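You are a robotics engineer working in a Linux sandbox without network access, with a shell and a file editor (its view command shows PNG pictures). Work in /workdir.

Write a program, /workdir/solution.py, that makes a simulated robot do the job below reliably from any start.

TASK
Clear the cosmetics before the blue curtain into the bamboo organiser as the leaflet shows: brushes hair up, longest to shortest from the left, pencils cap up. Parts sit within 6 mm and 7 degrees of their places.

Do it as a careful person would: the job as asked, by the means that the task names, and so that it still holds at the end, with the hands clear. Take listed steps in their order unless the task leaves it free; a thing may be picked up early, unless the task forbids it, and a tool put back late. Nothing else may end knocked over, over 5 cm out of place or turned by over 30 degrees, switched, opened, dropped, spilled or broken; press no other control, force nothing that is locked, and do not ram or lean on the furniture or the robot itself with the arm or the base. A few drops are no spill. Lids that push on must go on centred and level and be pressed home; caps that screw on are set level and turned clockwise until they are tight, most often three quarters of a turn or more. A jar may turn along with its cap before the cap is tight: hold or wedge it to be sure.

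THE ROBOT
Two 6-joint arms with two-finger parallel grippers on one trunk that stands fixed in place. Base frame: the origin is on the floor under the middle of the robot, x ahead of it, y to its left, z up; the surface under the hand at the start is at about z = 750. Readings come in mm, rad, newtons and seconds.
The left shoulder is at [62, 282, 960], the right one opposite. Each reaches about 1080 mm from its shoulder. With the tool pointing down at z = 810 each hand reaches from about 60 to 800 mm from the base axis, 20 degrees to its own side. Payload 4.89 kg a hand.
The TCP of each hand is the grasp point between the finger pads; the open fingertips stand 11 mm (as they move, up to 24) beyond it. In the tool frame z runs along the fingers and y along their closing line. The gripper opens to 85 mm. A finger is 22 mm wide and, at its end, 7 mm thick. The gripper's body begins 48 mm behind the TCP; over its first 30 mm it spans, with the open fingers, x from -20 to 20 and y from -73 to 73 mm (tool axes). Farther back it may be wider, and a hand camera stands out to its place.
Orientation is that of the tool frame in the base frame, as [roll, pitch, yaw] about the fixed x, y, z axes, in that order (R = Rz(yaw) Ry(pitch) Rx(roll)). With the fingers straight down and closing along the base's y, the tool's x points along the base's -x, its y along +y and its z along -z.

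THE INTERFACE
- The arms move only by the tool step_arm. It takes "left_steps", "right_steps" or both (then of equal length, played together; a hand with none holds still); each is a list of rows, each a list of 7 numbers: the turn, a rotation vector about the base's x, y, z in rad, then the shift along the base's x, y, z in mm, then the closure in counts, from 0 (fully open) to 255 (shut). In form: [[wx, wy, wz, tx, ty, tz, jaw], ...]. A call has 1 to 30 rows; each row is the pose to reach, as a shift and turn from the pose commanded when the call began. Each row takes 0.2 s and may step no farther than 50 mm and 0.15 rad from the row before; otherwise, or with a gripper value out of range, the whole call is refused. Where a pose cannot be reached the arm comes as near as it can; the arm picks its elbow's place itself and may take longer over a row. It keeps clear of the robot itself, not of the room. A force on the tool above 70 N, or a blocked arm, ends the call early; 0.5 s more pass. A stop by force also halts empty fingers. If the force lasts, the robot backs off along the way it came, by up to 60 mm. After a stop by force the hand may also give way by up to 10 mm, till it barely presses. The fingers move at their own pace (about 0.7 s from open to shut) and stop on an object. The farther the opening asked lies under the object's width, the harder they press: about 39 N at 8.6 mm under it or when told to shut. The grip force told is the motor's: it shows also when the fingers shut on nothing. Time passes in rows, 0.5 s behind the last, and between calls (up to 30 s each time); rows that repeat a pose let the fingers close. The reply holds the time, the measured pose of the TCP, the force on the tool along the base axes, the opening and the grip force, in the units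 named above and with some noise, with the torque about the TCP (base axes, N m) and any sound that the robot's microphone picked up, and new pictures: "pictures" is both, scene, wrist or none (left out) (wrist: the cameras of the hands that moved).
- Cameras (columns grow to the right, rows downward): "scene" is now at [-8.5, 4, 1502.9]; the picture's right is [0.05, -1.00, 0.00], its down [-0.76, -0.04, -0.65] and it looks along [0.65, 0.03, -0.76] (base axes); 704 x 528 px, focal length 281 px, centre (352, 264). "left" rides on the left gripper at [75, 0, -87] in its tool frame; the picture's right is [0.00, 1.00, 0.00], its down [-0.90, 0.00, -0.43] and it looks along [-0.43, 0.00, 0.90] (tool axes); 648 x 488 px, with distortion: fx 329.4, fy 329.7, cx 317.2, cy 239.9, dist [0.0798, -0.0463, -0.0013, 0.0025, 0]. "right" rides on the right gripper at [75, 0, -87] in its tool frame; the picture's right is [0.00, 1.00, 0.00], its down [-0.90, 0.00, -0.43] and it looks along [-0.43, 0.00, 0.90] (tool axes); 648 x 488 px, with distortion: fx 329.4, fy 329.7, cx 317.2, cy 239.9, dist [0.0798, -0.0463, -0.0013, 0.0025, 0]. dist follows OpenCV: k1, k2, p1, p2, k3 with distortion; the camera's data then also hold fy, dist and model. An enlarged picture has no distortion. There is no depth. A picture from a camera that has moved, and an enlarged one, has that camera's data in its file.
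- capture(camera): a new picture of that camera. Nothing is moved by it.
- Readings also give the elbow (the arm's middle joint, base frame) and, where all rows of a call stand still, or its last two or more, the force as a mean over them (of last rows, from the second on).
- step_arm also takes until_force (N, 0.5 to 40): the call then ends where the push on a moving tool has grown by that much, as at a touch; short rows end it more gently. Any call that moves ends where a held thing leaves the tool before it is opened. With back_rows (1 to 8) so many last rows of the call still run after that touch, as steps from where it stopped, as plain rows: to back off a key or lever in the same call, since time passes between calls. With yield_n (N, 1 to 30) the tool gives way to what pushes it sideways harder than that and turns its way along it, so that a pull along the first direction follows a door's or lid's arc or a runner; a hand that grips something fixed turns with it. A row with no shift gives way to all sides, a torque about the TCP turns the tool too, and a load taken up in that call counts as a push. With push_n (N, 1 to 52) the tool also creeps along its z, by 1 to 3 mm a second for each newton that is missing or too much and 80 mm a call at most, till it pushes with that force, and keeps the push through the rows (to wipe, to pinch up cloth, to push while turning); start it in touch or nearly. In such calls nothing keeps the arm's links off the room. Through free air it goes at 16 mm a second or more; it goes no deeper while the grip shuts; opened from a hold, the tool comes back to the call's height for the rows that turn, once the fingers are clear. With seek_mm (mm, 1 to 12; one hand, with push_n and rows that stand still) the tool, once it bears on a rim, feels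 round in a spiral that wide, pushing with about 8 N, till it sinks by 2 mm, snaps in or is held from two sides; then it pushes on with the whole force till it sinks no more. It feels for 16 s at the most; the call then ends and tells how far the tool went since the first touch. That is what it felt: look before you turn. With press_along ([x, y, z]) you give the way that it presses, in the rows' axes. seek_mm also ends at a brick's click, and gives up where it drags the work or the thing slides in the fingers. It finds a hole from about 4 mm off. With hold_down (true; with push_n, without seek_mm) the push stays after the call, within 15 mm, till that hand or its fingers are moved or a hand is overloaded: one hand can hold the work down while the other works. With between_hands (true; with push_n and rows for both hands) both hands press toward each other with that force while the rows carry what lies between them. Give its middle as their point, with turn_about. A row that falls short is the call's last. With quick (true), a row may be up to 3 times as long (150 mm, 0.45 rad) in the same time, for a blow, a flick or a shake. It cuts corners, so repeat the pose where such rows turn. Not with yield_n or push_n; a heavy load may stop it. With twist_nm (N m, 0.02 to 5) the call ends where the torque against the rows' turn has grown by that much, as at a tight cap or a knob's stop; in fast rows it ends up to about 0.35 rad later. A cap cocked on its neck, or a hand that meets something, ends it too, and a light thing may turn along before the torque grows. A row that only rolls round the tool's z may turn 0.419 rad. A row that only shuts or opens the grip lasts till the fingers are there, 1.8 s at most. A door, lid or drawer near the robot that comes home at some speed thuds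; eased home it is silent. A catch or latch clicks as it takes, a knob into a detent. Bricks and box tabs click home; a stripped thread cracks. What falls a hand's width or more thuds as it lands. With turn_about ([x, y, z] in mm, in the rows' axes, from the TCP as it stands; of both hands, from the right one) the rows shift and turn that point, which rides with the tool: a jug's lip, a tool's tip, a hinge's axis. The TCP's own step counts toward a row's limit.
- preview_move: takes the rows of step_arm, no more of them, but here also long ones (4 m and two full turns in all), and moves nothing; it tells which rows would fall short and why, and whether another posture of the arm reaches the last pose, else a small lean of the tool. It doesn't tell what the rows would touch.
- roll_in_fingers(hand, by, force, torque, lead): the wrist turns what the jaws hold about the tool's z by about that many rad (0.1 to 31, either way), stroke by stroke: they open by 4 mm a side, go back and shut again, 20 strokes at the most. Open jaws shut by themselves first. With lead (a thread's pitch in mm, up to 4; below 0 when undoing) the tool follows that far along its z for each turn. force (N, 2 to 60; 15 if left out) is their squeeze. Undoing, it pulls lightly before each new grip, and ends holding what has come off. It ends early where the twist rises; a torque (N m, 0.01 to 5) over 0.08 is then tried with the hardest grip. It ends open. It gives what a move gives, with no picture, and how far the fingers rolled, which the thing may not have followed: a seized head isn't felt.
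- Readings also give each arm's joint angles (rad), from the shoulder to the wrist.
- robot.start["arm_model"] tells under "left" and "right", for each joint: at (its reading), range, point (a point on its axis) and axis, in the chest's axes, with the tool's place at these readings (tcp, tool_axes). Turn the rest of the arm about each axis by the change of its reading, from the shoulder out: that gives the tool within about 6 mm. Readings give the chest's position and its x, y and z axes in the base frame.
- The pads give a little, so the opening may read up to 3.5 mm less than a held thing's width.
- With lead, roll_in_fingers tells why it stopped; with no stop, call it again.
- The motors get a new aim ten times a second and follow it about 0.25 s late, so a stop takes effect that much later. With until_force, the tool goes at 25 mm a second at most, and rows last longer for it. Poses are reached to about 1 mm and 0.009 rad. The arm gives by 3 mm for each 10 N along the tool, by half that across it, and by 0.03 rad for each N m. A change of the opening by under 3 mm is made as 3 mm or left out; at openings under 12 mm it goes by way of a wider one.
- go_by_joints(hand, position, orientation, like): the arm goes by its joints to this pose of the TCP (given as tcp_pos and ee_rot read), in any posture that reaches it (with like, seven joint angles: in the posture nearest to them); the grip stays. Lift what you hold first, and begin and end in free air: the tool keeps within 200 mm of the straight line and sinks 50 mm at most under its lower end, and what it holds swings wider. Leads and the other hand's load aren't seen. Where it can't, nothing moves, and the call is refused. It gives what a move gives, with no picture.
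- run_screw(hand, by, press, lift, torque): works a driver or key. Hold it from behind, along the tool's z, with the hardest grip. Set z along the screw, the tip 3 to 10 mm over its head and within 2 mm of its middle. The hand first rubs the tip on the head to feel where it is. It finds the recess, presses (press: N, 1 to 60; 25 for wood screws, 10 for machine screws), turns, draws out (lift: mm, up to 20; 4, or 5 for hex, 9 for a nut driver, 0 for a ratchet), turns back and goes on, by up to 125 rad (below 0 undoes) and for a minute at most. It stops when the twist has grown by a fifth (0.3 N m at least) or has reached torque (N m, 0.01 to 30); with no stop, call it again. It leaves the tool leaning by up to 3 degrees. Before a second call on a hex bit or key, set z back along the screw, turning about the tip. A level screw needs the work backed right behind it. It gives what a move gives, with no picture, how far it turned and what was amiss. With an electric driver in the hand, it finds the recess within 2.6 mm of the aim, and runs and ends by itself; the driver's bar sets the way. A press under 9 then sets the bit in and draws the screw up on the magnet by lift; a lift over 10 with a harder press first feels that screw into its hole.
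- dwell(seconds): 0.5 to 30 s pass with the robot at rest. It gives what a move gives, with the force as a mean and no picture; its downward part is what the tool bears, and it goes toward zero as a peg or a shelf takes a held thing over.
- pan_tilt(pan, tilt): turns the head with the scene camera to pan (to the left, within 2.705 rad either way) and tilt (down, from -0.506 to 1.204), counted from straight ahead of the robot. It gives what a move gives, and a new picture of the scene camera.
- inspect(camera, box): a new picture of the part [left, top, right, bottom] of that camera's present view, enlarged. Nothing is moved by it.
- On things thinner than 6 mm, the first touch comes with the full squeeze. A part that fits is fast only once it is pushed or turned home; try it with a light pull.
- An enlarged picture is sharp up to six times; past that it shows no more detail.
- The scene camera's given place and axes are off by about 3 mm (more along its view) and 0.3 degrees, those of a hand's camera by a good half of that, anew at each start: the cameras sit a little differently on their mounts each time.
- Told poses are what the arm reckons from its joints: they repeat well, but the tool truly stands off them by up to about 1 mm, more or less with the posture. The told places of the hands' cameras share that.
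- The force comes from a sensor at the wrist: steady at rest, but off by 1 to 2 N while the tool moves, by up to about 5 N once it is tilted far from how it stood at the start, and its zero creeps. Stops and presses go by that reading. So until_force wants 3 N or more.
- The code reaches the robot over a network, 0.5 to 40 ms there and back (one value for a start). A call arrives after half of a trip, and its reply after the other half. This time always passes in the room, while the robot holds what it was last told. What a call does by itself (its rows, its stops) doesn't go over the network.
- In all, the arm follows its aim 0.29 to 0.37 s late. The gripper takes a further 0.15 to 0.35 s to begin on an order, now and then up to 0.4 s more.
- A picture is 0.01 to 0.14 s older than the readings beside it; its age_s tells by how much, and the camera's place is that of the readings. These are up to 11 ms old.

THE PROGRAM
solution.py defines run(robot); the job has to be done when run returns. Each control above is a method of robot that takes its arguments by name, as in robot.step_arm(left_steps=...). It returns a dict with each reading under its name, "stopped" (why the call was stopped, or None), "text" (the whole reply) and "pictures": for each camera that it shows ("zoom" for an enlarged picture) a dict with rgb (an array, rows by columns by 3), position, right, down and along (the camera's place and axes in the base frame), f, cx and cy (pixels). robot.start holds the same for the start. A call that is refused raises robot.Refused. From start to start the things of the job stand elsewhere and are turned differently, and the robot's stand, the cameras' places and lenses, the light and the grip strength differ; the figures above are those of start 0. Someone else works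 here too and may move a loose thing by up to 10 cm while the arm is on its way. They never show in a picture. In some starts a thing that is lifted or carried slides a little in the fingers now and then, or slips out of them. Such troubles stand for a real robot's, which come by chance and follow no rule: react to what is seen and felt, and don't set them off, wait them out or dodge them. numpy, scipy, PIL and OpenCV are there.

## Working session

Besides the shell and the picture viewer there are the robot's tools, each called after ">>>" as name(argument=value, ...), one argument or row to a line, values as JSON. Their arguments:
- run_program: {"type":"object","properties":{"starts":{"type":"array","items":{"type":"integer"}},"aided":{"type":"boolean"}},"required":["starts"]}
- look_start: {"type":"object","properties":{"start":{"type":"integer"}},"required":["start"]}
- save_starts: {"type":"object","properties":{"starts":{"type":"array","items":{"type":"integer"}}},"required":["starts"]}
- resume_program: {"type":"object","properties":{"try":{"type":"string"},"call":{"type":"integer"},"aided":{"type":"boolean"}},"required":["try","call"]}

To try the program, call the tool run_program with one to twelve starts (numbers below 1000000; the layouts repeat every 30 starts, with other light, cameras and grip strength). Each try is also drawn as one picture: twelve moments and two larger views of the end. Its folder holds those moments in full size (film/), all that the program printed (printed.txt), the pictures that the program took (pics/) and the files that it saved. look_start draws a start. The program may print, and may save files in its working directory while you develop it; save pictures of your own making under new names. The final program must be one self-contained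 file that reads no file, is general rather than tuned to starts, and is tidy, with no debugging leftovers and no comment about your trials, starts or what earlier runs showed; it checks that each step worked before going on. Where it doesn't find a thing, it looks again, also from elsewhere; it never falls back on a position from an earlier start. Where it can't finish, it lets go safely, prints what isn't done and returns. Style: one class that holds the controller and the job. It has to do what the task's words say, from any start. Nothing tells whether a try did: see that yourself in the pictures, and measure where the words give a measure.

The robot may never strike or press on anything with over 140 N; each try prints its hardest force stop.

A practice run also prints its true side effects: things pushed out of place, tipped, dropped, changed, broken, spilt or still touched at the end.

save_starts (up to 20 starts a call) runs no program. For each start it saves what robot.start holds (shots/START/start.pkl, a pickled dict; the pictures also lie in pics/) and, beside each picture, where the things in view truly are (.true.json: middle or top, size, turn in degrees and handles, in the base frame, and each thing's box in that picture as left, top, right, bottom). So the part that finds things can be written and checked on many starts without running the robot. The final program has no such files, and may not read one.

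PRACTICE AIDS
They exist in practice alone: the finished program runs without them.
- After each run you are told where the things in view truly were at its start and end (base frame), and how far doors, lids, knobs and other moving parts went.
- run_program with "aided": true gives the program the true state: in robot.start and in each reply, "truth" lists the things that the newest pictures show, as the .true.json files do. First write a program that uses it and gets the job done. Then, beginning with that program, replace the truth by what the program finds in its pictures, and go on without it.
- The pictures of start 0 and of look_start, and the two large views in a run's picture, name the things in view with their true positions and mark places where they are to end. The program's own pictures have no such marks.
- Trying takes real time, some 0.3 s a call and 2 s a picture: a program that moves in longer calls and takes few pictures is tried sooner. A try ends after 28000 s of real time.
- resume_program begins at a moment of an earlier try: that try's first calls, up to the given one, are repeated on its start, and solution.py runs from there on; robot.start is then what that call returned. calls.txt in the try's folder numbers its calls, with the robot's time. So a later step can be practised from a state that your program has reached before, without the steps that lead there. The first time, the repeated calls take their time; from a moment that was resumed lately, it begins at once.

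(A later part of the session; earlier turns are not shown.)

```bash
cd /workdir; cat src/d_body.py; cat src/g_class.py; cat dev/x3.py; cat dev/rec.py
```

```text
# ---------------------------------------------------------------- the robot's body and the room

def fingertip(gap):
    """How far the fingertips stand beyond the TCP."""
    return np.interp(gap, (20, 35, 50, 70, 85), (24.2, 23.3, 21.0, 16.3, 10.8))


def fill(low, high, radius):
    """Balls (x, y, z, radius) that stand in for a box."""
    rows = []
    for a, b in zip(low, high):
        inset = min(0.85 * radius, (b - a) / 2)
        count = int((b - a - 2 * inset) / radius / 1.5 + 1.9)
        rows.append(np.linspace(a + inset, b - inset, count))
    return np.array([(*centre, radius) for centre in itertools.product(*rows)])


def hand_balls(gap):
    """The gripper at this opening, in the tool frame."""
    g, tip = gap / 2, fingertip(gap)
    finger = np.concatenate([
        fill((-11, g, tip - 6), (11, g + 7, tip), 2.6),
        fill((-11, g, tip - 37), (11, g + 13, tip - 5), 5),
        fill((-14, g, tip - 58), (14, g + 30, tip - 37), 9),
        fill((-20, 8, -85), (20, g / 3 + 45, tip - 54), 12),
        fill((-14, 35, -100), (14, g / 8 + 66, -50), 13)])
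    return np.concatenate([
        finger, finger * (1, -1, 1, 1), fill((-20, -20, -85), (20, 20, -48), 13),
        [(0, 0, z, 39) for z in (-112, -135, -160)], fill((62, -18, -114), (99, 18, -80), 10),
        fill((35, -15, -140), (80, 15, -105), 14), fill((-55, -18, -118), (-34, 18, -81), 10)])


def hand_solids(tool, gap):
    """The room that the fingers and the gripper's body take up."""
    return [solid(tool, (-14, -gap / 2 - 14, -20), (14, gap / 2 + 14, 25)),
            solid(tool, (-20, -75, -90), (20, 75, -25)),
            solid(tool, (-55, -45, -300), (99, 45, -80))]


def shoulder(side):
    return np.array([60.0, 420.0 if side == 'left' else -420.0, 960.0])


def arm_balls(side, tools):
    """The wrist and forearm for each tool pose, and whether the arm reaches it with ease."""
    sign, root = 1 if side == 'left' else -1, shoulder(side)
    x, z = tools[:, :3, 0], tools[:, :3, 2]
    wrist = tools[:, :3, 3] - 242 * z
    flat = wrist[:, :2] - root[:2]
    far = np.maximum(np.linalg.norm(flat, axis=1), 128)
    azimuth = np.arctan2(flat[:, 1], flat[:, 0]) + sign * np.arcsin(127 / far)
    out = np.column_stack([np.cos(azimuth), np.sin(azimuth), 0 * azimuth])
    across = np.cross(UP, out)
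    link = unit(np.cross(z, across))
    knee = wrist - 100 * link
    ahead, high = ((knee - root) * out).sum(1), knee[:, 2] - root[2]
    span = np.hypot(ahead, high)
    bend = np.arccos(np.clip((span ** 2 + 425 ** 2 - 392 ** 2) / (850 * span), -1, 1))
    lift = (np.arctan2(high, ahead) + bend)[:, None]
    elbow = root + 425 * (np.cos(lift) * out + np.sin(lift) * UP)
    fore = root + ahead[:, None] * out + high[:, None] * UP
    swing = sign * (z * across).sum(1)
    easy = ((ahead > 195) & (span < 805) & (sign * azimuth > -1.08)
            & (swing > -0.93) & (swing < 0.8) & ((x * link).sum(1) < np.cos(0.3)))
    centres = [wrist + 60 * z, wrist + 25 * z, wrist - 18 * z, wrist - 50 * link, knee - 18 * link,
               knee + 60 * sign * across]
    centres += [fore + share * (elbow - fore) for share in np.arange(0, 1, 0.12)]
    radii = [48] * 5 + [56, 76, 62] + [52] * 7
    return np.dstack([np.stack(centres, 1), np.tile(radii, (len(tools), 1))]), easy


def thing_balls(thing):
    """A thing's shape in its own frame."""
    balls, low = [], 0.0
    for part in thing.parts:
        high, radius = part[0], max(part[1:3])
        size = min(radius, 9.0, (high - low) / 2)
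        ring = np.zeros((1, 2))
        if radius > size:
            ring = section(thing, radius)[::4 if radius > 15 else 6] / radius
        for s in np.linspace(low + size, high - size, int((high - low) / size / 1.5) + 1):
            here = max(radius_at(thing, s), 1.0)
            balls += [(*(point * (here - min(size, here))), s, min(size, here)) for point in ring]
        low = high
    if thing.nozzle:
        balls += [(x, 0, thing.nozzle[1], 5) for x in np.arange(thing.nozzle[0] - 3, 10, -7)]
    return np.array(balls)


def solid(at, low, high, corner=0.0, margin=0.0):
    """A box in a frame, its upright edges rounded, that is to be kept clear by a margin."""
    half = np.subtract(high, low) / 2
    centre = at @ pose(np.add(high, low) / 2)
    return SimpleNamespace(centre=centre[:3, 3], axes=centre[:3, :3], half=half, corner=corner,
                           margin=margin, reach=np.abs(centre[:3, :3]) @ half + margin)


def thing_solids(thing, at, margin=1.0):
    solids, low = [], 0.0
    for part in thing.parts:
        high, r_low, r_high = part[:3]
        cuts = np.linspace(0, 1, 2 + (int(abs(r_high - r_low) / 1.3) if thing.lies else 0))
        for a, b in zip(cuts, cuts[1:]):
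            r = max(r_low + (r_high - r_low) * a, r_low + (r_high - r_low) * b)
            corner = 2.5 if thing.square and r_low == thing.parts[0][1] else r
            bottom, top = low + (high - low) * a, low + (high - low) * b
            solids.append(solid(at, (-r, -r, bottom), (r, r, top), corner, margin))
        low = high
    if thing.nozzle:
        reach, high = thing.nozzle
        solids.append(solid(at, (0, -4, high - 7), (reach, 4, high + 5), 0, margin))
    return solids


def organiser_solids(at):
    return [solid(at, (*low, TABLE), (*high, top), 0, 1.5) for low, high, top in TIERS]


def room_solids(at, leeway):
    """Table, curtains, shelf and the leaflet's stand, around where the organiser was found."""
    easel = at @ pose((-62, 0, TABLE), (0, 0.523, 0))
    return [solid(at, (-400, -1200, 500), (600, 800, TABLE)),
            solid(at, (215 + leeway, -1200, 500), (600, 800, 2000)),
            solid(at, (197 + leeway, -305, 500), (600, -235, 2000)),
            solid(at, (107, -100, 500), (283, 76, 2000), 88),
            solid(at, (140, 40, 500), (600, 800, 2000), 0, 4),
            solid(at, (105, -1200, 500), (600, -874, 2000), 0, 4),
            solid(easel, (0, 180, -50), (200, 600, 305), 0, 4)]


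def slack(balls, solids, enough=20.0):
    """For each set of balls, its least distance from the solids beyond their margins."""
    flat = balls.reshape(-1, 4)
    least = np.full(len(flat), enough)
    low = (flat[:, :3] - flat[:, 3:]).T.copy() - enough
    high = (flat[:, :3] + flat[:, 3:]).T.copy() + enough
    box_low, box_high = low.min(1), high.max(1)
    for s in solids:
        s_low, s_high = s.centre - s.reach, s.centre + s.reach
        if (s_high < box_low).any() or (s_low > box_high).any():
            continue
        near = np.flatnonzero((low[2] < s_high[2]) & (high[0] > s_low[0]) & (low[0] < s_high[0])
                              & (high[1] > s_low[1]) & (low[1] < s_high[1]))
        local = np.abs((flat[near, :3] - s.centre) @ s.axes) - s.half
        plan = local[:, :2] + s.corner
        side = np.hypot(*np.maximum(plan, 0).T) + np.minimum(plan.max(1), 0) - s.corner
        distance = (np.hypot(np.maximum(side, 0), np.maximum(local[:, 2], 0))
                    + np.minimum(np.maximum(side, local[:, 2]), 0))
        least[near] = np.minimum(least[near], distance - flat[near, 3] - s.margin)
    return least.reshape(balls.shape[:2]).min(1)


def placed_balls(poses, balls):
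    centres = carry(poses, balls[:, :3])
    return np.dstack([centres, np.broadcast_to(balls[:, 3], centres.shape[:2])])


def clearance(side, tools, gap, solids, load=None, lifts=(0,), enough=20.0):
    """The slack of hand, load and arm at each tool pose and these heights above it."""
    tools = np.reshape(tools, (-1, 4, 4))
    poses = np.concatenate([shifted(tools, lift * UP) for lift in lifts])
    arm, easy = arm_balls(side, poses)
    easy = easy.reshape(len(lifts), -1).all(0)
    result = np.full(len(tools), -99.0)
    if easy.any():
        keep = np.tile(easy, len(lifts))
        hand = hand_balls(gap) if load is None else np.concatenate([hand_balls(gap), load])
        balls = np.concatenate([placed_balls(poses[keep], hand), arm[keep]], 1)
        result[easy] = slack(balls, solids, enough).reshape(len(lifts), -1).min(0)
    return result


def to_state(tool):
    """A tool pose as x, y, z, yaw, tilt and roll; near the tool's usual poses these are smooth."""
    angles = Rotation.from_matrix(tool[:3, :3] * (-1, 1, -1)).as_euler('ZYX')
    return np.r_[tool[:3, 3], angles * (1, -1, 1)]


def to_tools(states):
    tools = np.tile(np.eye(4), (len(states), 1, 1))
    turns = Rotation.from_euler('ZYX', states[:, 3:] * (1, -1, 1))
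    tools[:, :3, :3] = turns.as_matrix() * (-1, 1, -1)
    tools[:, :3, 3] = states[:, :3]
    return tools


def overhead(side, state, height):
    """A state at another height, drawn in toward the shoulder as far as the arm needs."""
    states = np.tile(state, (8, 1))
    states[:, :2] += 20 * np.arange(8)[:, None] * unit(shoulder(side)[:2] - state[:2])
    states[:, 2] = height
    return states[arm_balls(side, to_tools(states))[1].argmax()]


def crossings(side, ends, tilts):
    """Yields chains of states between two ends: straight, drawn back, and eased to these tilts."""
    tilts = [np.pi] + [tilt for tilt in tilts if tilt < max(abs(end[4]) for end in ends)]
    for tilt, back, share in itertools.product(tilts, (0, 35, 75), (0.5, 0, 1)):
        eased = np.array(ends)
        eased[:, :2] += back * unit(OPEN_AIR - eased[:, :2])
        eased[:, 4] = eased[:, 4].clip(-tilt, tilt)
        first, last = (overhead(side, state, state[2]) for state in eased)
        via = np.r_[(first + last)[:3] / 2 - (back, 0, 0), (first + share * (last - first))[3:]]
        yield [ends[0], first, via, last, ends[1]]


def safest_way(ends, lifts, power, risk_of):
    """The chain of states along which the risk adds up least, between two ends lifted so far.

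    Places on a lattice are searched. Height and turn change with this power of the way gone.
    """
    low, high = np.sort(ends[:, :2], 0) + [[-100], [100]]
    lattice = itertools.product(*map(np.arange, low, high, (20, 20)), range(0, 151, 30))
    nodes = np.concatenate([np.column_stack([ends[:, :2], lifts]), list(lattice)])
    gone, left = (np.linalg.norm(nodes[:, :2] - end[:2], axis=1) + 1e-3 for end in ends)
    shares = np.r_[0, 1, (gone / (gone + left))[2:] ** power]
    states = ends[0] + shares[:, None] * (ends[1] - ends[0])
    states[:, :3] = nodes + states[:, 2:3] * UP
    risks = risk_of(to_tools(states)) + nodes[:, 2] / 30
    a, b = cKDTree(nodes * (1, 1, 2 / 3)).query_pairs(46, output_type='ndarray').T
    lengths = 1 + np.linalg.norm((states[a] - states[b]) * np.repeat((1, 100), 3), axis=1)
    graph = coo_matrix((lengths * (risks[a] + risks[b]), (a, b)), (len(nodes),) * 2)
    onward, chain = csgraph.dijkstra(graph, False, 1, return_predecessors=True)[1], [0]
    while chain[-1] != 1:
        chain.append(onward[chain[-1]])
    way = states[chain]
    way[1:-1] = (way[:-2] + 4 * way[1:-1] + way[2:]) / 6
    return way


def trace(states, step, turn):
    """Tool poses along a chain of states, no farther apart than step and turn."""
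    steps = []
    for a, b in zip(states, states[1:]):
        count = max(np.linalg.norm(b[:3] - a[:3]) / step, np.linalg.norm(b[3:] - a[3:]) / turn)
        steps.extend(np.linspace(a, b, int(np.ceil(count - 1e-6)) + 1)[1:])
    return to_tools(np.array(steps or states[-1:]))


# ---------------------------------------------------------------- the job

class Tidier:
    """Holds the controller, what is known of the table, and the steps of the job."""

    def __init__(self, robot):
        self.robot = robot
        self.readings = dict(robot.start)
        self.things = [Thing(name) for name in THINGS]
        self.gap = {'left': 85.0, 'right': 85.0}
        self.mount = {'left': np.zeros(6), 'right': np.zeros(6), 'scene': np.zeros(6)}
        self.home = None  # where the organiser was first found; the room is laid out from it
        self.site = None  # where the organiser is now
        self.site_known = False
        self.head = None  # the head camera's whole view
        self.failed = {'left': [], 'right': []}  # tool poses of grips that did not work
        self.leeway = 0  # how far a hand may reach into the folds of the blue curtain
        self.doubtful = True  # whether something has left the place where it was known

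    def loose(self):
        return [thing for thing in self.things if thing.pose is not None and not thing.stowed]

    def missing(self):
        return [thing for thing in self.things if thing.pose is None and thing.held is None]

    def move_site(self, site):
        """Notes a new place of the organiser, and with it of what stands in it."""
        for thing in self.things:
            if thing.stowed:
                thing.pose = site @ np.linalg.inv(self.site) @ thing.pose
        self.site = site

    def in_hole(self, thing):
        return thing.pose is not None and near(thing.pose, self.seat(thing), 10, np.pi)

    def lose(self, thing):
        thing.pose, thing.held, thing.stowed, thing.measured = None, None, False, False
        self.doubtful = True

    def reject(self, thing):
        """Gives up a place at which a close look does not show the thing."""
        if not thing.measured:
            thing.decoys.append(middle(thing))
        self.lose(thing)


# ================= debugging harness
import pickle, time, traceback
np.set_printoptions(suppress=True, precision=1, linewidth=170)
class Spy:
    def __init__(s, robot): s.r=robot; s.n=0; s.start=robot.start; s.Refused=robot.Refused; s.truth=robot.start.get('truth'); s.t=0
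    def __getattr__(s, k):
        f=getattr(s.r,k)
        def g(**a):
            out=f(**a); s.n+=1; s.t=out.get('t',s.t)
            if out.get('truth') is not None and out.get('pictures'): s.truth=out['truth']
            if out.get('stopped') or 'sound' in out.get('text','').lower() or 'heard' in out.get('text','').lower():
                side='left' if 'left_steps' in a else 'right'
                snd=[l for l in out.get('text','').split('\n') if 'sound' in l.lower() or 'heard' in l.lower()]
                log('   stop', str(out.get('stopped'))[:70], snd, np.array(out.get(side+'_tcp_pos',0)), np.array(out.get(side+'_contact_force',0)), out.get(side+'_grip_width'))
            odd=[k for k in out if 'reach' in k or 'short' in k]
            if odd or 'reach' in out.get('text','') or 'short' in out.get('text',''): log('   REACH',[(k,out[k]) for k in odd],[l[:160] for l in out.get('text','').split('\n') if 'reach' in l or 'short' in l])
            return out
        return g
KEEP=None
LOG=open('log.txt','w'); REC=[]; G={}; NOTE=[]
def log(*a): print(f"{G['spy'].n:4d} {G['spy'].t:6.1f}",*a,file=LOG,flush=True)
def state(j): return dict(site=j.site,home=j.home,mount={k:v.copy() for k,v in j.mount.items()},things={t.name:(t.pose,t.held,t.stowed,t.measured) for t in j.things},
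    readings={k:v for k,v in j.readings.items() if k not in('pictures','text','arm_model','truth')},truth=G['spy'].truth,n=G['spy'].n)
def true_of(t):
    T=G['spy'].truth
    T=T.get('things') if isinstance(T,dict) else T
    for x in T or []:
        if x['name']==t.name: return x
def vs_truth(t,at):
    x=true_of(t)
    return '' if not x else f"true-est {np.array(x['centre'])-middle(t,at)} tilt {x['tilt']} yaw {x['yaw']}"
def watch(name):
    f=globals()[name]
    def g(view,thing,*a):
        out=f(view,thing,*a)
        if not G.get('quiet'):
            start=a[0]@thing.held if name=='fit_held' else a[0]
            d=(np.linalg.inv(start)@out[0]); d=carry(d,(0,0,thing.length/2))-(0,0,thing.length/2)
            REC.append(dict(kind=name,pic=view.pic,name=thing.name,args=a,out=out,held=thing.held))
            if name!='fit_resting' or a[1]!=3 or out[1]<.45 and out[2]>.6: log('  ',name,thing.name,a[1:] if name=='fit_resting' else '','d',d,f'score {out[1]:.2f} share {out[2]:.2f}',vs_truth(thing,out[0]))
        return out
    globals()[name]=g
for _n in ('fit_resting','fit_leaning'): watch(_n)
_fo=fit_organiser
def fit_organiser(views,site,*a):
    out=_fo(views,site,*a); log('   organiser',(out[0]-site)[:3,3],f'yaw {1e3*(out[0][1,0]-site[1,0]):.1f} sup {out[2]:.2f}',out[0][:3,3]); return out
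for _n in ('cap_evidence','nozzle_turn','ferrule_width'):
    def _w(f,n):
        def g(view,thing,at):
            o=f(view,thing,at); log('  ',n,thing.name,o and round(float(o),3)); REC.append(dict(kind=n,pic=view.pic,name=thing.name,args=(at,),out=o)); return o
        return g
    globals()[_n]=_w(globals()[_n],_n)
class Debug(Tidier):
    def prepared(s,camera,picture):
        v=super().prepared(camera,picture); v.pic=G['spy'].n; REC.append(dict(kind='pic',camera=camera,**state(s))); return v
    def search(s,*v):
        G['quiet']=True; m=s.missing(); super().search(*v); G['quiet']=False
        log('search',len(v),'found',[t.name for t in m if t.pose is not None] if len(m)<16 else '..','missing',[t.name for t in s.missing()])
    def scan(s,v):
        m=s.missing(); super().scan(v); log('scan found',[t.name for t in m if t.pose is not None])
    def lose(s,t):
        log('LOSE',t.name); NOTE.append(f'lose {t.name}@{G["spy"].n}'); super().lose(t)
    def route(s,side,a,b,*r):
        o=super().route(side,a,b,*r)
        if o is None: log('NOROUTE',side,to_state(a),to_state(b)); NOTE.append(f'noroute@{G["spy"].n}'); REC.append(dict(kind='noroute',side=side,a=a,b=b,**state(s)))
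        return o
    def low_route(s,side,ends,gap,load):
        o=super().low_route(side,ends,gap,load)
        if o is None: log('   no lane',load.name)
        return o
    def is_at(s,side,goal):
        o=super().is_at(side,goal); e=np.linalg.norm((goal-s.tool(side))[:3,3])
        if not o and e<60: log('   not at',side,(s.tool(side)-goal)[:3,3],to_state(goal)*[1,1,1,57,57,57])
        return o
    def next_move(s,t):
        t0=time.process_time(); REC.append(dict(kind='plan',name=t.name,**state(s))); m=super().next_move(t)
        log('PLAN',t.name,'->',m and (m[0].name,m[1].side,'room %.1f gap %.0f'%(m[1].room,m[1].gap),to_state(m[1].tool)*[1,1,1,57,57,57],None if m[2] is None else middle(m[0],m[2])),'%.1fs'%(time.process_time()-t0))
        if not m: NOTE.append('noplan '+t.name)
        return m
    def feel_down(s,side,goal,*a):
        o=super().feel_down(side,goal,*a); log('   feel',a,o,'left to go',(s.tool(side)-goal)[:3,3],'F',np.array(s.readings[side+'_contact_force'])); return o
def _wrap(n):
    def g(s,*a):
        o=getattr(Tidier,n)(s,*a); nm=a[0].name if a and isinstance(a[0],Thing) else ''
        log(n.upper(),nm,o,'w',s.readings['left_grip_width'],s.readings['right_grip_width'])
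        if o is False: NOTE.append(f'{n} {nm} failed@{G["spy"].n}')
        return o
    setattr(Debug,n,g)
for _n in ('lift_out','grasp','insert','put_aside','lay_down','withdraw','survey','measure_organiser','check_holes'): _wrap(_n)
_wd=Debug.withdraw
def _withdraw(s,t):
    _wd(s,t)
    if t.lean and t.stowed:
        x=true_of(t) or dict(centre=[0,0],tilt=-1); h=carry(s.site,(*t.hole[:2],0))[:2]
        log('LEAN',t.name,'est %.1f'%np.degrees(np.arccos(t.pose[2,2])),np.degrees(t.pose[:2,2]),'c',middle(t)[:2]-h,'true',x['tilt'],np.array(x['centre'][:2])-h)
Debug.withdraw=_withdraw
def _lg(s,side,t,gap):
    Tidier.let_go(s,side,t,gap); d=np.linalg.inv(s.seat(t))@t.pose
    if s.in_hole(t): log('   RELEASE',t.name,'foot',d[:3,3],'lean',np.degrees(d[:2,2])); REC.append(dict(kind='release',name=t.name,pose=t.pose,site=s.site,tool=s.tool(side),n=G['spy'].n))
Debug.let_go=_lg
def run(robot):
    G['spy']=Spy(robot); j=Debug(G['spy'])
    try: j.work()
    except Exception: traceback.print_exc(); log(traceback.format_exc())
    REC.append(dict(kind='end',**state(j))); pickle.dump(REC,open('rec.pkl','wb')); print(f"t {G['spy'].t:.0f} calls {G['spy'].n}",'; '.join(NOTE[:25]))
_fh=fit_held
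def fit_held(view,t,tool):
    o=_fh(view,t,tool); d=np.linalg.inv(tool@t.held)@o[0]; x=true_of(t)
    log('   HELD',t.name,'foot',d[:3,3],'swing %.0f'%np.degrees(tilt_of(d)),'tilt %.0f'%np.degrees(tilt_of(o[0])),'true',x and x['tilt'],'score %.2f'%o[1])
    if not near(o[0],tool@t.held,14,.15): NOTE.append(f'swung {t.name}@{G["spy"].n}')
    return o
from lib import *
import pickle
class Run:
    def __init__(s,run):
        s.dir=run if '/' in run else glob.glob(f'/workdir/runs/{run}*')[0]; s.rec=pickle.load(open(s.dir+'/rec.pkl','rb'))
        s.pics={r['n']:r for r in s.rec if r['kind']=='pic'}
        calls=[int(l.split()[0]) for l in open(s.dir+'/calls.txt') if l.split()[0].isdigit() and l.split()[3] in ('capture','inspect','pan_tilt')]
        s.files=dict(zip(calls,sorted(glob.glob(s.dir+'/pics/*.png'),key=lambda f:int(os.path.basename(f).split('_')[0]))[3:]))
    def file(s,n): return s.files[n]
    def job(s,r):
        r=s.pics[r] if not isinstance(r,dict) else r
        class R: start=r['readings']
        j=Tidier(R); j.site,j.home,j.mount=r['site'],r['home'],r['mount']
        for t in j.things: t.pose,t.held,t.stowed,t.measured=r['things'][t.name]
        j.by={t.name:t for t in j.things}; return j
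    def view(s,n):
        j=s.job(n); return j,j.prepared(s.pics[n]['camera'],load(s.file(n)))
    def im(s,n,g=.65,k=1):
        im=gam(load(s.file(n))['rgb'],g)[:,:,::-1].copy()
        return im if k==1 else cv2.resize(im,None,fx=k,fy=k,interpolation=cv2.INTER_CUBIC)
    def fits(s,n): return [r for r in s.rec if r.get('pic')==n and r['kind'].startswith('fit')]
    def show(s,n,k=1,only=None):
        j,v=s.view(n); im=s.im(n,k=k)
        for r in s.fits(n):
            if only and r['name']!=only or r['kind']=='fit_resting' and r['args'][1]==3 and not only: continue
            draw(im,v,j.by[r['name']],r['out'][0],(0,255,255),k)
        cv2.putText(im,str(n),(4,16),0,.55,(255,255,255)); return im
    def true(s,n,name):
        T=s.pics[n]['truth']; T=T.get('things') if isinstance(T,dict) else T
        return next((x for x in T or [] if x['name']==name),None)
if __name__=='__main__':
    R=Run(sys.argv[1]); ns=[int(a) for a in sys.argv[2:]]; mont([R.show(n) for n in ns],'/workdir/pics/a.png',min(3,len(ns)))
```

```bash
cd /workdir; ls runs/028_start193 runs/028_start193/film; sed -n '150,600p' runs/028_start193/log.txt | grep -v -E 'fit_resting|feel|organiser \[' | cut -c1-200 | head -150
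```

```text
runs/028_start193:
calls.txt
film
film.png
log.txt
pics
printed.txt
rec.pkl
solution.py

runs/028_start193/film:
00_0s.png
01_50s.png
02_104s.png
03_179s.png
04_256s.png
05_381s.png
06_525s.png
07_651s.png
08_762s.png
09_1002s.png
10_1238s.png
11_1495s.png
 274  403.6 GRASP blush brush True w 18.0 14.8
 278  415.4    stop stopped in row 10 (right hand): the force on the tool changed by as mu [] [526.9 -30.5 774.6] [0.5 0.6 0.3] 14.8
 281  418.7 LAY_DOWN blush brush None w 18.0 25.2
 281  418.7 PLAN blush brush -> ('blush brush', 'left', 'room 7.6 gap 25', array([514.6, -30.8, 777.2,   0. , -28.5,   0. ]), None) 0.3s
 290  438.0    stop stopped in row 8 (left hand): the force on the tool changed by as much [] [514.4 -32.  776.2] [-0.9  1.6 -1.4] 25.2
 292  440.3 GRASP blush brush True w 13.6 25.2
 299  457.3    stop stopped in row 10 (left hand): the force on the tool changed by as muc [] [572.3 214.9 850.4] [-0.5 -2.4  3.3] 13.6
 300  458.6    RELEASE blush brush foot [ 0.5 -0.1  1.4] lean [-0.1 -0.1]
 300  458.6 INSERT blush brush True w 21.6 25.2
 302  460.0    fit_leaning blush brush  d [-0.  -0.7 -0. ] score 0.65 share 1.00 true-est [0.4 0.5 0.2] tilt 0 yaw -150.0
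 302  460.0 WITHDRAW blush brush None w 21.6 25.2
 302  460.0 PLAN lip brush -> ('lip brush', 'left', 'room 6.1 gap 17', array([ 494.5, -331.8,  776.3,  -21.9,    8.6,    0. ]), array([502.6, -30.8, 753.4])) 0.1s
 310  475.0    stop stopped in row 7 (left hand): the force on the tool changed by as much [] [ 495.1 -332.5  775.5] [-0.1 -0.7  1.2] 16.4
 314  480.1 GRASP lip brush False w 16.8 25.2
 321  487.2 search 1 found [] missing []
 325  493.9    ferrule_width lip brush 6.8
 325  493.9 SURVEY  None w 85.2 25.2
 325  493.9 PLAN lip brush -> ('lip brush', 'left', 'room 7.7 gap 17', array([ 483.9, -335.5,  776.3,  154.7,   -8.5,    0. ]), array([502.6, -30.8, 753.4])) 0.1s
 333  511.2    stop stopped in row 9 (left hand): the force on the tool changed by as much [] [ 483.3 -335.1  775.6] [ 0.3 -0.9  1.1] 16.8
 337  516.2    not at left [ 0.2  1.2 -5.1] [ 482.9 -336.   851.   154.8   -8.4    0.3]
 337  516.2 GRASP lip brush False w 16.8 25.2
 344  524.7 search 1 found [] missing []
 348  531.5    ferrule_width lip brush 6.8
 348  531.5 SURVEY  None w 85.2 25.2
 348  531.5 PLAN lip brush -> ('lip brush', 'left', 'room 6.4 gap 17', array([ 464.4, -332.5,  774.9,  -25.5,   -0. ,    0. ]), array([502.6, -30.8, 753.4])) 0.1s
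 355  542.6    stop stopped in row 7 (left hand): the force on the tool changed by as much [] [ 464.9 -332.7  774. ] [-0.4  0.1  1.3] 17.2
 357  544.9 GRASP lip brush True w 6.4 25.2
 360  553.8    stop stopped in row 9 (left hand): the force on the tool changed by as much [] [473.5 -31.  775. ] [-0.1 -0.2  0.5] 6.4
 363  557.1 LAY_DOWN lip brush None w 16.8 25.2
 363  557.1 PLAN lip brush -> ('lip brush', 'left', 'room 8.0 gap 17', array([520. , -30.8, 777.2,   0. , -28.5,   0. ]), None) 0.3s
 370  569.9    stop stopped in row 8 (left hand): the force on the tool changed by as much [] [519.3 -32.2 776.5] [-0.6  1.8 -0.9] 16.8
 372  571.9 GRASP lip brush True w 7.2 25.2
 378  588.0    stop stopped in row 12 (left hand): the force on the tool changed by as muc [] [570.8 182.6 850.2] [-0.1 -2.7  3.2] 7.2
 379  589.2    RELEASE lip brush foot [-0.4  0.5  0.8] lean [-0. -0.]
 379  589.2 INSERT lip brush True w 12.8 25.2
 381  590.7    fit_leaning lip brush  d [-0.   1.6 -0. ] score 0.75 share 1.00 true-est [-4.6 -2.5 -0.3] tilt 4 yaw -16.0
 381  590.7 WITHDRAW lip brush None w 12.8 25.2
 381  590.7 PLAN eyeshadow brush -> ('eyeshadow brush', 'left', 'room 6.2 gap 20', array([603.1,  32. , 774.9, -24.6,   0. ,   0. ]), array([482.6, -30.8, 754.8])) 0.2s
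 388  604.6    stop stopped in row 8 (left hand): the force on the tool changed by as much [] [603.9  32.1 774.2] [-0.3 -0.3 -0.1] 20.0
 390  606.7 GRASP eyeshadow brush True w 9.6 25.2
 393  613.6    stop stopped in row 9 (left hand): the force on the tool changed by as much [] [501.5 -30.9 775.1] [0.  0.3 1. ] 9.6
 396  616.9 LAY_DOWN eyeshadow brush None w 19.6 25.2
 396  616.9 PLAN eyeshadow brush -> ('eyeshadow brush', 'left', 'room 7.4 gap 20', array([509.3, -30.8, 777.2,   0. , -28.5,   0. ]), None) 0.3s
 403  630.0    stop stopped in row 10 (left hand): the force on the tool changed by as muc [] [508.4 -31.9 776.4] [-1.3  1.7 -0.7] 19.6
 405  632.2 GRASP eyeshadow brush True w 9.6 25.2
 412  649.0    stop stopped in row 11 (left hand): the force on the tool changed by as muc [] [568.6 163.2 848.8] [ 0.7 -3.5  3.6] 9.6
 413  650.6    RELEASE eyeshadow brush foot [0.  0.1 0.4] lean [-0.1 -0. ]
 413  650.6 INSERT eyeshadow brush True w 16.4 25.2
 415  652.0    fit_leaning eyeshadow brush  d [-0.   0.2 -0. ] score 0.80 share 1.00 
 415  652.0 WITHDRAW eyeshadow brush None w 16.4 25.2
 415  652.0 PLAN powder brush -> ('powder brush', 'left', 'room 8.0 gap 23', array([ 522.4, -193.7,  777.2,  -89.5,  -28.5,    0. ]), None) 0.2s
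 423  667.7    stop stopped in row 7 (left hand): the force on the tool changed by as much [] [ 522.8 -192.2  776.2] [-0.9  0.9  0.8] 23.6
 425  669.9 GRASP powder brush True w 12.4 25.2
 430  683.1    stop stopped in row 15 (left hand): the force on the tool changed by as muc [] [574.  319.9 918.3] [ 0.1 -3.4  4.8] 12.4
 433  688.7    stop stopped in row 16 (left hand): the force on the tool changed by as muc [] [576.3 320.5 918.7] [-0.2 -3.3  4.1] 12.4
 437  695.6    stop stopped in row 4 (left hand): the force on the tool changed by as much [] [573.1 320.2 912.3] [ 1.9 -3.1  5.1] 12.4
 440  701.8    stop stopped in row 16 (left hand): the force on the tool changed by as muc [] [574.2 321.  917.7] [ 1.  -4.3  3.4] 12.4
 443  707.7    stop stopped in row 15 (left hand): the force on the tool changed by as muc [] [574.4 319.  917.6] [ 0.3 -2.6  4.6] 12.4
 444  708.7 INSERT powder brush False w 12.4 25.2
 448  721.2    stop stopped in row 10 (left hand): the force on the tool changed by as muc [] [ 543.2 -118.9  777.7] [-1.2  0.8  1.4] 12.4
 451  724.3 LAY_DOWN powder brush None w 22.8 25.2
 451  724.3 PUT_ASIDE powder brush None w 22.8 25.2
 475  757.0 MEASURE_ORGANISER  True w 22.8 25.2
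 481  762.2 search 1 found [] missing []
 481  762.2 SURVEY  None w 22.8 25.2
 481  762.2 PLAN powder brush -> ('powder brush', 'left', 'room 8.0 gap 23', array([ 542.6, -118.8,  777.2,  -89.5,  -28.5,    0. ]), None) 0.1s
 489  777.4    stop stopped in row 7 (left hand): the force on the tool changed by as much [] [ 544.  -119.2  776.2] [-1.   0.7  0.8] 22.8
 491  779.5 GRASP powder brush True w 12.4 25.2
 496  792.7    stop stopped in row 15 (left hand): the force on the tool changed by as muc [] [573.8 319.3 918.1] [ 0.5 -4.2  4.4] 12.4
 499  798.2    stop stopped in row 16 (left hand): the force on the tool changed by as muc [] [575.7 320.4 919.1] [ 0.3 -4.   3.9] 12.4
 502  804.1    stop stopped in row 15 (left hand): the force on the tool changed by as muc [] [572.9 320.  917.6] [ 1.1 -3.8  4.5] 12.4
 507  814.9    stop stopped in row 8 (left hand): the force on the tool changed by as much [] [574.2 321.4 864.3] [-0.1 -5.1  3.1] 12.4
 508  816.1    RELEASE powder brush foot [-1.5  0.8  2.1] lean [0.6 0.2]
 508  816.1 INSERT powder brush True w 20.0 25.2
 510  817.6    fit_leaning powder brush  d [-0.1 -2.7 -0.1] score 0.58 share 0.98 true-est [-12.6   1.2  -1.7] tilt 8 yaw 178.0
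 513  821.3    fit_leaning powder brush  d [-10.2   0.2  -0.9] score 0.65 share 0.74 true-est [-0.4  1.  -0.1] tilt 6 yaw -180.0
 513  821.3 WITHDRAW powder brush None w 20.0 25.2
 513  821.3 LEAN powder brush est 7.2 [-7.  -1.5] c [-5.  -0.3] true 6 [-5.4  0.7]
 513  821.3 NOROUTE left [547.1 218.8 976.3   1.    0.5   0. ] [525.5 316.8 875.5  -0.    1.1   0.1]
 513  821.3 LIFT_OUT powder brush False w 20.0 25.2
 513  821.3 PLAN eyeliner brush -> ('eyeliner brush', 'left', 'room 8.0 gap 16', array([541.2,  43.6, 777.2, 137.5, -28.5,   0. ]), None) 31.3s
 520  864.8    stop stopped in row 8 (left hand): the force on the tool changed by as much [] [540.7  45.  776.4] [ 0.8 -2.1  1.1] 15.6
 522  866.9 GRASP eyeliner brush True w 5.6 25.2
 529  885.2    stop stopped in row 12 (left hand): the force on the tool changed by as muc [] [569.4 278.8 860.6] [ 0.8 -3.   3.3] 5.6
 530  886.4    RELEASE eyeliner brush foot [-0.  -0.4  0.6] lean [0.1 0. ]
 530  886.4 INSERT eyeliner brush True w 12.8 25.2
 532  887.8    fit_leaning eyeliner brush  d [ 0.  -0.8 -0. ] score 0.77 share 1.00 true-est [-0.2  0.4 -0.3] tilt 1 yaw -160.0
 535  891.2    fit_leaning eyeliner brush  d [1.4 0.  0. ] score 0.71 share 0.79 true-est [-1.5 -0.1 -0.3] tilt 1 yaw -160.0
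 535  891.2 WITHDRAW eyeliner brush None w 12.8 25.2
 535  891.2 LEAN eyeliner brush est 0.9 [ 0.8 -0.5] c [ 4.  -0.2] true 1 [ 2.5 -0.3]
 535  891.2 PLAN lip balm -> ('lip balm', 'left', 'room 8.0 gap 24', array([466.5,  19.7, 774.9,  -1.8,  -0. ,   0. ]), array([482.6,  19.4, 757. ])) 0.6s
 542  904.9    stop stopped in row 10 (left hand): the force on the tool changed by as muc [] [467.4  19.6 774. ] [ 0.1 -0.3  0. ] 24.4
 544  907.1 GRASP lip balm True w 13.6 25.2
 547  915.1    stop stopped in row 10 (left hand): the force on the tool changed by as muc [] [485.3  14.7 775.1] [ 0.3 -0.1  0.3] 13.6
 550  918.4 LAY_DOWN lip balm None w 23.6 25.2
 550  918.4 PLAN lip balm -> ('lip balm', 'left', 'room 6.6 gap 24', array([505.8, -20.8, 773. , -59.7, -57. ,  -0. ]), None) 0.2s
 557  932.4    stop stopped in row 9 (left hand): the force on the tool changed by as much [] [505.8 -21.7 772. ] [-2.5  2.6 -0.4] 24.4
 559  934.8 GRASP lip balm True w 13.6 25.2
 566  951.4    stop stopped in row 10 (left hand): the force on the tool changed by as muc [] [522.3 309.1 842.3] [ 0.6 -1.7  2.8] 13.6
 567  952.6    RELEASE lip balm foot [-0.1  0.2  1.5] lean [-0.  -0.2]
 567  952.6 INSERT lip balm True w 19.6 25.2
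 569  954.1    fit_leaning lip balm  d [ 0.   0.4 -0. ] score 0.79 share 1.00 true-est [-1.4  0.4 -2.3] tilt 0 yaw -180.0
 569  954.1 WITHDRAW lip balm None w 20.0 25.2
 569  954.1 PLAN eyeliner pen -> ('eyeliner pen', 'left', 'room 8.0 gap 18', array([ 454.7, -118.6,  777.2,  110. ,  -28.5,    0. ]), None) 0.2s
 577  969.4    stop stopped in row 7 (left hand): the force on the tool changed by as much [] [ 455.1 -117.7  776.5] [ 0.7 -1.9  1.2] 18.4
 579  971.4 GRASP eyeliner pen True w 8.4 25.2
 586  989.4    stop stopped in row 12 (left hand): the force on the tool changed by as muc [] [515.5 255.5 828.7] [ 1.3 -3.5  3.2] 8.4
 587  990.6    RELEASE eyeliner pen foot [-0.3 -0.4  0.3] lean [-0.   0.4]
 587  990.6 INSERT eyeliner pen True w 14.4 25.2
 589  992.0    fit_leaning eyeliner pen  d [ 0.  -0.6 -0. ] score 0.77 share 1.00 true-est [-0.6 -0.  -1.8] tilt 0 yaw -170.0
 589  992.0 WITHDRAW eyeliner pen None w 14.4 25.2
 589  992.0 PLAN eyebrow pencil -> ('eyebrow pencil', 'right', 'room 8.0 gap 19', array([637.1, 105.5, 774.9, -16.6,  -0. ,   0. ]), array([482.6,  -5.6, 754.7])) 0.3s
 598 1011.8    stop stopped in row 8 (right hand): the force on the tool changed by as muc [] [636.7 104.4 774. ] [0.2 0.6 0.4] 19.6
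 600 1014.1 GRASP eyebrow pencil True w 14.4 9.6
 603 1021.3    stop stopped in row 10 (right hand): the force on the tool changed by as mu [] [517.7  -5.5 774.9] [-0.2  1.1  1. ] 9.6
 606 1024.6 LAY_DOWN eyebrow pencil None w 14.4 19.6
 606 1024.6 PLAN eyebrow pencil -> ('eyebrow pencil', 'left', 'room 8.0 gap 19', array([451.3,  -5.6, 777.2, 179.1, -28.5,   0. ]), None) 0.0s
 615 1045.9    stop stopped in row 9 (left hand): the force on the tool changed by as much [] [452.1  -5.8 776.5] [ 0.7 -2.   1.8] 18.8
 617 1048.2 GRASP eyebrow pencil True w 9.6 19.6
 624 1067.6    stop stopped in row 12 (left hand): the force on the tool changed by as muc [] [515.6 199.2 828.2] [ 0.6 -4.3  4.1] 9.6
 625 1068.8    RELEASE eyebrow pencil foot [-0.3 -0.1  0.1] lean [-0.1  0. ]
 625 1068.8 INSERT eyebrow pencil True w 15.6 19.6
 627 1070.3    fit_leaning eyebrow pencil  d [ 0.  -0.8 -0. ] score 0.72 share 1.00 true-est [-0.5  0.5 -1.8] tilt 0 yaw -180.0
 627 1070.3 WITHDRAW eyebrow pencil None w 15.6 19.6
 627 1070.3 PLAN lip liner -> ('lip liner', 'left', 'room 8.0 gap 18', array([483.2, -64.1, 777.2,   1.6, -28.5,   0. ]), None) 0.0s
 635 1084.9    stop stopped in row 8 (left hand): the force on the tool changed by as much [] [485.4 -63.7 776.6] [-1.1  1.6 -0.4] 18.4
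 637 1087.0 GRASP lip liner True w 8.4 19.6
 644 1103.0    stop stopped in row 9 (left hand): the force on the tool changed by as much [] [534.5 153.6 830.7] [-1.2  0.5  2.8] 8.4
 645 1104.7    RELEASE lip liner foot [ 0.  -0.3  2.3] lean [-0.1  0.2]
 645 1104.7 INSERT lip liner True w 14.4 19.6
 647 1106.1    fit_leaning lip liner  d [ 0.   0.2 -0. ] score 0.71 share 1.00 true-est [-0.4 -0.5 -2.3] tilt 0 yaw -100.0
 647 1106.1 WITHDRAW lip liner None w 14.4 19.6
 647 1106.1 PLAN toner bottle -> ('toner bottle', 'left', 'room 6.9 gap 65', array([ 614.1, -439.7,  849. ,  -29.8,   59.8,    0. ]), None) 0.0s
 654 1122.5 GRASP toner bottle True w 45.2 19.6
 659 1140.9    HELD toner bottle foot [-2.4  1.4  2.2] swing 3 tilt 3 true 0 score 0.46
 664 1151.0    stop stopped in row 10 (left hand): the force on the tool changed by as muc [] [560.5 444.  855.2] [-0.7 -1.7  2.8] 45.2
 665 1152.2    RELEASE toner bottle foot [-0.5 -0.7  0.4] lean [0.  0.2]
 665 1152.2 INSERT toner bottle True w 59.6 19.6
 667 1154.0    fit_leaning toner bottle  d [-0.8 -0.2 -0. ] score 0.53 share 1.00 true-est [-1.4 -0.8 -8.3] tilt 0 yaw -104.0
 667 1154.0 WITHDRAW toner bottle None w 59.6 19.6
 667 1154.0 PLAN lotion pump bottle -> ('lotion pump bottle', 'left', 'room 8.0 gap 64', array([ 474.1, -420.8,  841. ,  -69.6,   59.8,    0. ]), array([482.6,  -5.6, 832.5])) 7.8s
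 674 1178.2 GRASP lotion pump bottle True w 49.6 19.6
 674 1178.2    no lane lotion pump bottle
 677 1188.8    HELD lotion pump bottle foot [0.3 1.3 0.7] swing 1 tilt 1 true 1 score 0.62
 679 1194.3    stop stopped in row 9 (left hand): the force on the tool changed by as much [] [480.9 -10.9 840.9] [-2.1  0.7  1.7] 49.6
 682 1197.7 LAY_DOWN lotion pump bottle None w 63.2 19.6
 685 1202.9    nozzle_turn lotion pump bottle -0.024
 685 1202.9 PLAN lotion pump bottle -> ('lotion pump bottle', 'left', 'room 8.0 gap 64', array([476.4,  -7.9, 841. ,   0. ,  59.8,   0. ]), array([462.6,  19.4, 832.5])) 13.2s
 691 1229.4 GRASP lotion pump bottle True w 49.2 19.6
 693 1232.5    HELD lotion pump bottle foot [0.6 0.1 1.5] swing 1 tilt 1 true 0 score 0.64
```

```bash
cd /workdir; cat src/j_look.py
```

```text
    # ------------------------------------------------------------ looking

    def view(self, camera):
        """What a camera sees now."""
        picture = self.robot.capture(camera=camera)['pictures'][camera]
        return self.prepared(camera, picture)

    def prepared(self, camera, picture):
        view = remounted(make_view(picture), self.mount[camera])
        if camera in SIDES:
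            hide_hand(view, self.tool(camera), self.width(camera))
        return view

    def zoom(self, camera, view, points, most=4.0):
        """The part of a camera's present view that shows these points, enlarged."""
        pixels, size = project(view, points), np.array(view.free.shape[::-1])
        low, high = np.clip([pixels.min(0), pixels.max(0)], 0, size)
        half = size / 2 * np.clip(1.05 * np.max((high - low) / size), 1 / most, 0.98)
        centre = np.clip((low + high) / 2, half, size - half)
        box = [int(edge) for edge in (*(centre - half), *(centre + half))]
        return self.prepared(camera, self.robot.inspect(camera=camera, box=box)['pictures']['zoom'])

    def head_mosaic(self, points):
        """The head's view of these points, put together from enlarged tiles of equal exposure."""
        whole = self.robot.capture(camera='scene')['pictures']['scene']['rgb']
        pixels, size, tile = project(self.head, points), np.array(whole.shape[1::-1]), (128, 96)
        low, high = np.clip([pixels.min(0), pixels.max(0)], 0, size)
        counts = np.ceil((high - low) / tile - 0.1).astype(int).clip(1)
        first = np.clip((low + high - counts * tile) / 2, 0, size - counts * tile).astype(int)
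        pictures = []
        for j, i in np.ndindex(*counts[::-1]):
            left, top = (first + np.multiply(tile, (i, j))).tolist()
            box = [left, top, left + tile[0], top + tile[1]]
            picture = self.robot.inspect(camera='scene', box=box)['pictures']['zoom']
            gain = whole[top:box[3], left:box[2]].mean((0, 1)) / picture['rgb'].mean((0, 1))
            pictures.append({**picture, 'rgb': picture['rgb'] * gain})
        rows = np.reshape([one['rgb'] for one in pictures], (*counts[::-1], *whole.shape))
        mosaic = np.vstack([np.hstack(row) for row in rows])
        return self.prepared('scene', {**pictures[0], 'rgb': mosaic})

    def masked(self, view, subject=None, organiser=True):
        """A copy of a view in which what may hide the subject is marked."""
        view = SimpleNamespace(**vars(view) | dict(free=view.free.copy()))
        farthest = np.inf
        if subject and (self.in_hole(subject) or view.axes[2, 2] > -0.5):  # seen from the side
            farthest = np.linalg.norm((subject.pose[:3, 3] - view.eye)[:2])
        elif organiser:
            hide_organiser(view, self.site)
        for thing in self.things:
            if (thing.pose is not None and thing is not subject
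                    and np.linalg.norm((thing.pose[:3, 3] - view.eye)[:2]) < farthest):
                hide_thing(view, thing, thing.pose)
        return view

    def find_organiser(self):
        """Finds the organiser with the head camera, turning the head if need be."""
        for pan, tilt in (0.0, 0.8), (0.4, 0.8), (0.0, 0.6), (-0.4, 0.8):
            picture = self.robot.pan_tilt(pan=pan, tilt=tilt)['pictures']['scene']
            self.head = self.prepared('scene', picture)
            site = find_bamboo(self.head)
            if site is not None:
                close = self.zoom('scene', self.head, organiser_corners(site), 6.0)
                self.move_site(fit_organiser([close], site, (9, 9, 0, 0.04), 0, HEAD_REACHES)[0])
                return True
        return False

    def calibrate(self, side, stands, site_spread):
        """Looks at the organiser from several stands and fits it and the hand camera's mount."""
        views = []
        for place, yaw, tilt in stands:
            if self.travel(side, tool_pose(carry(self.site, place), yaw, tilt)):
                close = self.zoom(side, self.view(side), organiser_corners(self.site))
                views.append(self.masked(close, organiser=False))
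        if len(views) < 2:
            return False
        reaches = (10, 7, 5, 4, 3, 2, 1.5) if max(site_spread) > 1 else (5, 4, 3, 2, 1.5)
        site, mount, support = fit_organiser(views, self.site, site_spread, 1.7, reaches)
        if support < 0.4:
            return False
        self.move_site(site)
        self.mount[side] += mount
        return True

    def measure_organiser(self):
        """Measures the organiser, and by it how the three cameras sit on their mounts."""
        for _ in range(3):
            self.park('right', 'left')
            if not self.find_organiser():
                return False
            if self.home is None:
                self.home = pose(self.site[:3, 3] * (1, 1, 0))
            if self.calibrate('left', LEFT_STANDS, (5, 5, 0.4, 0.03)):
                break
        else:
            return False
        if np.linalg.norm(self.site[:2, 3] - self.home[:2, 3]) < 18:
            self.home = pose(self.site[:3, 3] * (1, 1, 0))
        self.park('left')
        close = self.zoom('scene', self.head, organiser_corners(self.site), 6.0)
        close = self.masked(close, organiser=False)
        self.mount['scene'] += fit_organiser([close], self.site, (0,) * 4, 3.0, HEAD_REACHES)[1]
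        self.calibrate('right', RIGHT_STANDS, (0.3, 0.3, 0.3, 0.001))
        self.site_known = self.doubtful = True
        return True

    def table_grid(self):
        """Points 2 mm apart on the table before the curtain."""
        x, y = np.meshgrid(np.arange(-128, 212, 2), np.arange(-850, -138, 2), indexing='ij')
        return np.dstack([x, y, 0 * x + TABLE]) + self.home[:3, 3]

    def search(self, *views):
        """Looks in these views for the things whose places are not known."""
        grid = self.table_grid()
        for names in SEARCH_ORDER:
            group = [thing for thing in self.missing() if thing.name in names]
            for thing, at, _ in identify(map(self.masked, views), group, grid) if group else ():
                thing.pose = at

    def scan(self, views):
        """Looks for missing jars and bottles by their outlines alone, the plainest first."""
        while views:
            open_views, grid = [self.masked(view) for view in views], self.table_grid()
            finds = [(*scan_table(open_views, thing, grid), thing)
                     for thing in self.missing() if not thing.lies]
            evidence, at, thing = max(finds, key=lambda find: find[0], default=(0, None, None))
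            if evidence < 0.18:
                return
            thing.pose = at

    def drop_absent(self, view, things):
        """Gives up the places of things that a view should show and does not."""
        for thing in things:
            at, score, share = fit_resting(self.masked(view, thing), thing, thing.pose, 3, False)
            if share > 0.6 and score < PRESENT:
                self.lose(thing)

    def look_down(self, point, attempt=0):
        """Takes a hand to where its camera looks down on a point. Returns which hand, or None."""
        solids, stands = self.obstacles(), []
        for side, short in itertools.product(SIDES, (15, 60, 105, 150)):
            way = unit((point - shoulder(side)) * (1, 1, 0))
            place = point * (1, 1, 0) - short * way + CRUISE * UP
            stand = tool_pose(place, np.arctan2(way[1], way[0]) / 2)
            if clearance(side, stand, 85, solids)[0] > 10:
                stands.append((side, stand))
        for side, stand in stands[attempt % max(len(stands), 1):]:
            if self.travel(side, stand, gap=85):
                return side
        return None

    def is_own_ferrule(self, view, thing, at):
        """Tells a black brush from its like by the ferrule, and gives the place to its owner."""
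        width = ferrule_width(view, thing, at)
        if not width:
            return False
        owner = min((other for other in self.things if other.ferrule),
                    key=lambda other: abs(np.log(2 * other.parts[-2][2] / width)))
        if owner is not thing and not (owner.measured or owner.stowed):
            centre = carry(at, (0, 0, thing.ferrule - owner.ferrule + owner.length / 2))
            owner.pose = resting_pose(owner, *centre[:2], heading(thing, at))
            self.lose(thing)
        return owner is thing

    def measure(self, side, view, thing):
        """Measures a resting thing that a hand's camera shows. Returns whether that worked."""
        open_view, at = self.masked(view, thing), thing.pose
        for _ in range(4):
            start, (at, score, share) = at, fit_resting(open_view, thing, at, 8, not thing.measured)
            if np.linalg.norm(middle(thing, at) - middle(thing, start)) < 7:
                break
        taken = any(overlap(thing, at, other, other.pose)
                    for other in self.loose() if other.measured and not thing.measured)
        if taken or share > 0.35 and score < PRESENT:
            self.reject(thing)
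        if taken or share < 0.2 or score < PRESENT:
            return False
        close = self.masked(self.zoom(side, view, surroundings(thing, at)), thing)
        at, score, _ = max((fit_resting(close, thing, at, span, False) for span in (1.5, 7)),
                           key=lambda fit: fit[1])
        if score < PRESENT + 0.05:
            return False
        if thing.ferrule and not thing.measured and not self.is_own_ferrule(close, thing, at):
            return False
        if thing.measured:
            turned = at if np.linalg.norm(middle(thing, at) - middle(thing)) < 8 else None
        else:
            turned = turned_right(close, thing, at)
        thing.measured = turned is not None
        thing.pose = turned if thing.measured else at
        return thing.measured

    def examine(self, thing):
        """Measures a thing from above, and with it those close by that are not measured yet."""
        for attempt in range(4):
            if thing.measured or thing.pose is None:
                return
            centre = middle(thing)
            side = self.look_down(centre, 2 * attempt + attempt // 2)
            if side:
                view = self.view(side)
                for other in [thing] + [other for other in self.loose() if other is not thing]:
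                    if (other.pose is not None and not other.measured
                            and np.linalg.norm((middle(other) - centre)[:2]) < 115):
                        self.measure(side, view, other)
        if thing.pose is not None and thing.lies and not thing.measured:
            self.reject(thing)

    def examine_all(self):
        for thing in sorted(self.loose(), key=lambda thing: -middle(thing)[1]):
            self.examine(thing)

    def stands_in_hole(self, thing, view):
        """Whether a view shows the thing in its hole; None if it shows too little of it."""
        known, stowed = thing.pose, thing.stowed
        thing.pose, thing.stowed = self.seat(thing), True
        if known is not None:
            thing.pose[:3, :3] = known[:3, :3]
        at, score, share = fit_leaning(self.masked(view, thing), thing, thing.pose)
        if share > 0.2 and score > PRESENT:
            thing.pose = at
            return True
        thing.pose, thing.stowed = known, stowed
        return False if share > 0.2 else None

    def check_holes(self, things):
        """Looks at these things' holes from several stands; a thing that none shows is lost."""
        absent = set()
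        for place, yaw, tilt in CHECK_STANDS:
            stand = tool_pose(carry(self.site, place), yaw, tilt)
            if things and self.travel('left', stand, gap=85):
                view = self.view('left')
                verdicts = {thing: self.stands_in_hole(thing, view) for thing in things}
                absent |= {thing for thing in things if verdicts[thing] is False}
                things = [thing for thing in things if not verdicts[thing]]
        for thing in absent.intersection(things):
            self.lose(thing)

    def survey(self, attempt):
        """Checks the whole table with the head camera; the hands look for what that misses."""
        self.park('right', 'left')
        view = self.head_mosaic(carry(self.home, TABLE_SPAN))
        self.drop_absent(view, self.loose())
        self.search(view)
        self.examine_all()
        if self.missing():
            sides = (self.look_down(carry(self.home, station), 2 * attempt) for station in STATIONS)
            views = [self.view(side) for side in sides if side]
            self.scan(views)
            self.search(*views)
            self.examine_all()
        self.doubtful = False

    def locate(self, thing):
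        """Makes sure of what lies on the table. Returns whether this thing's place is known."""
        for attempt in range(4):
            if self.doubtful or thing.pose is None:
                self.survey(attempt)
            self.examine(thing)
            if thing.pose is not None:
                return True
        return False
```

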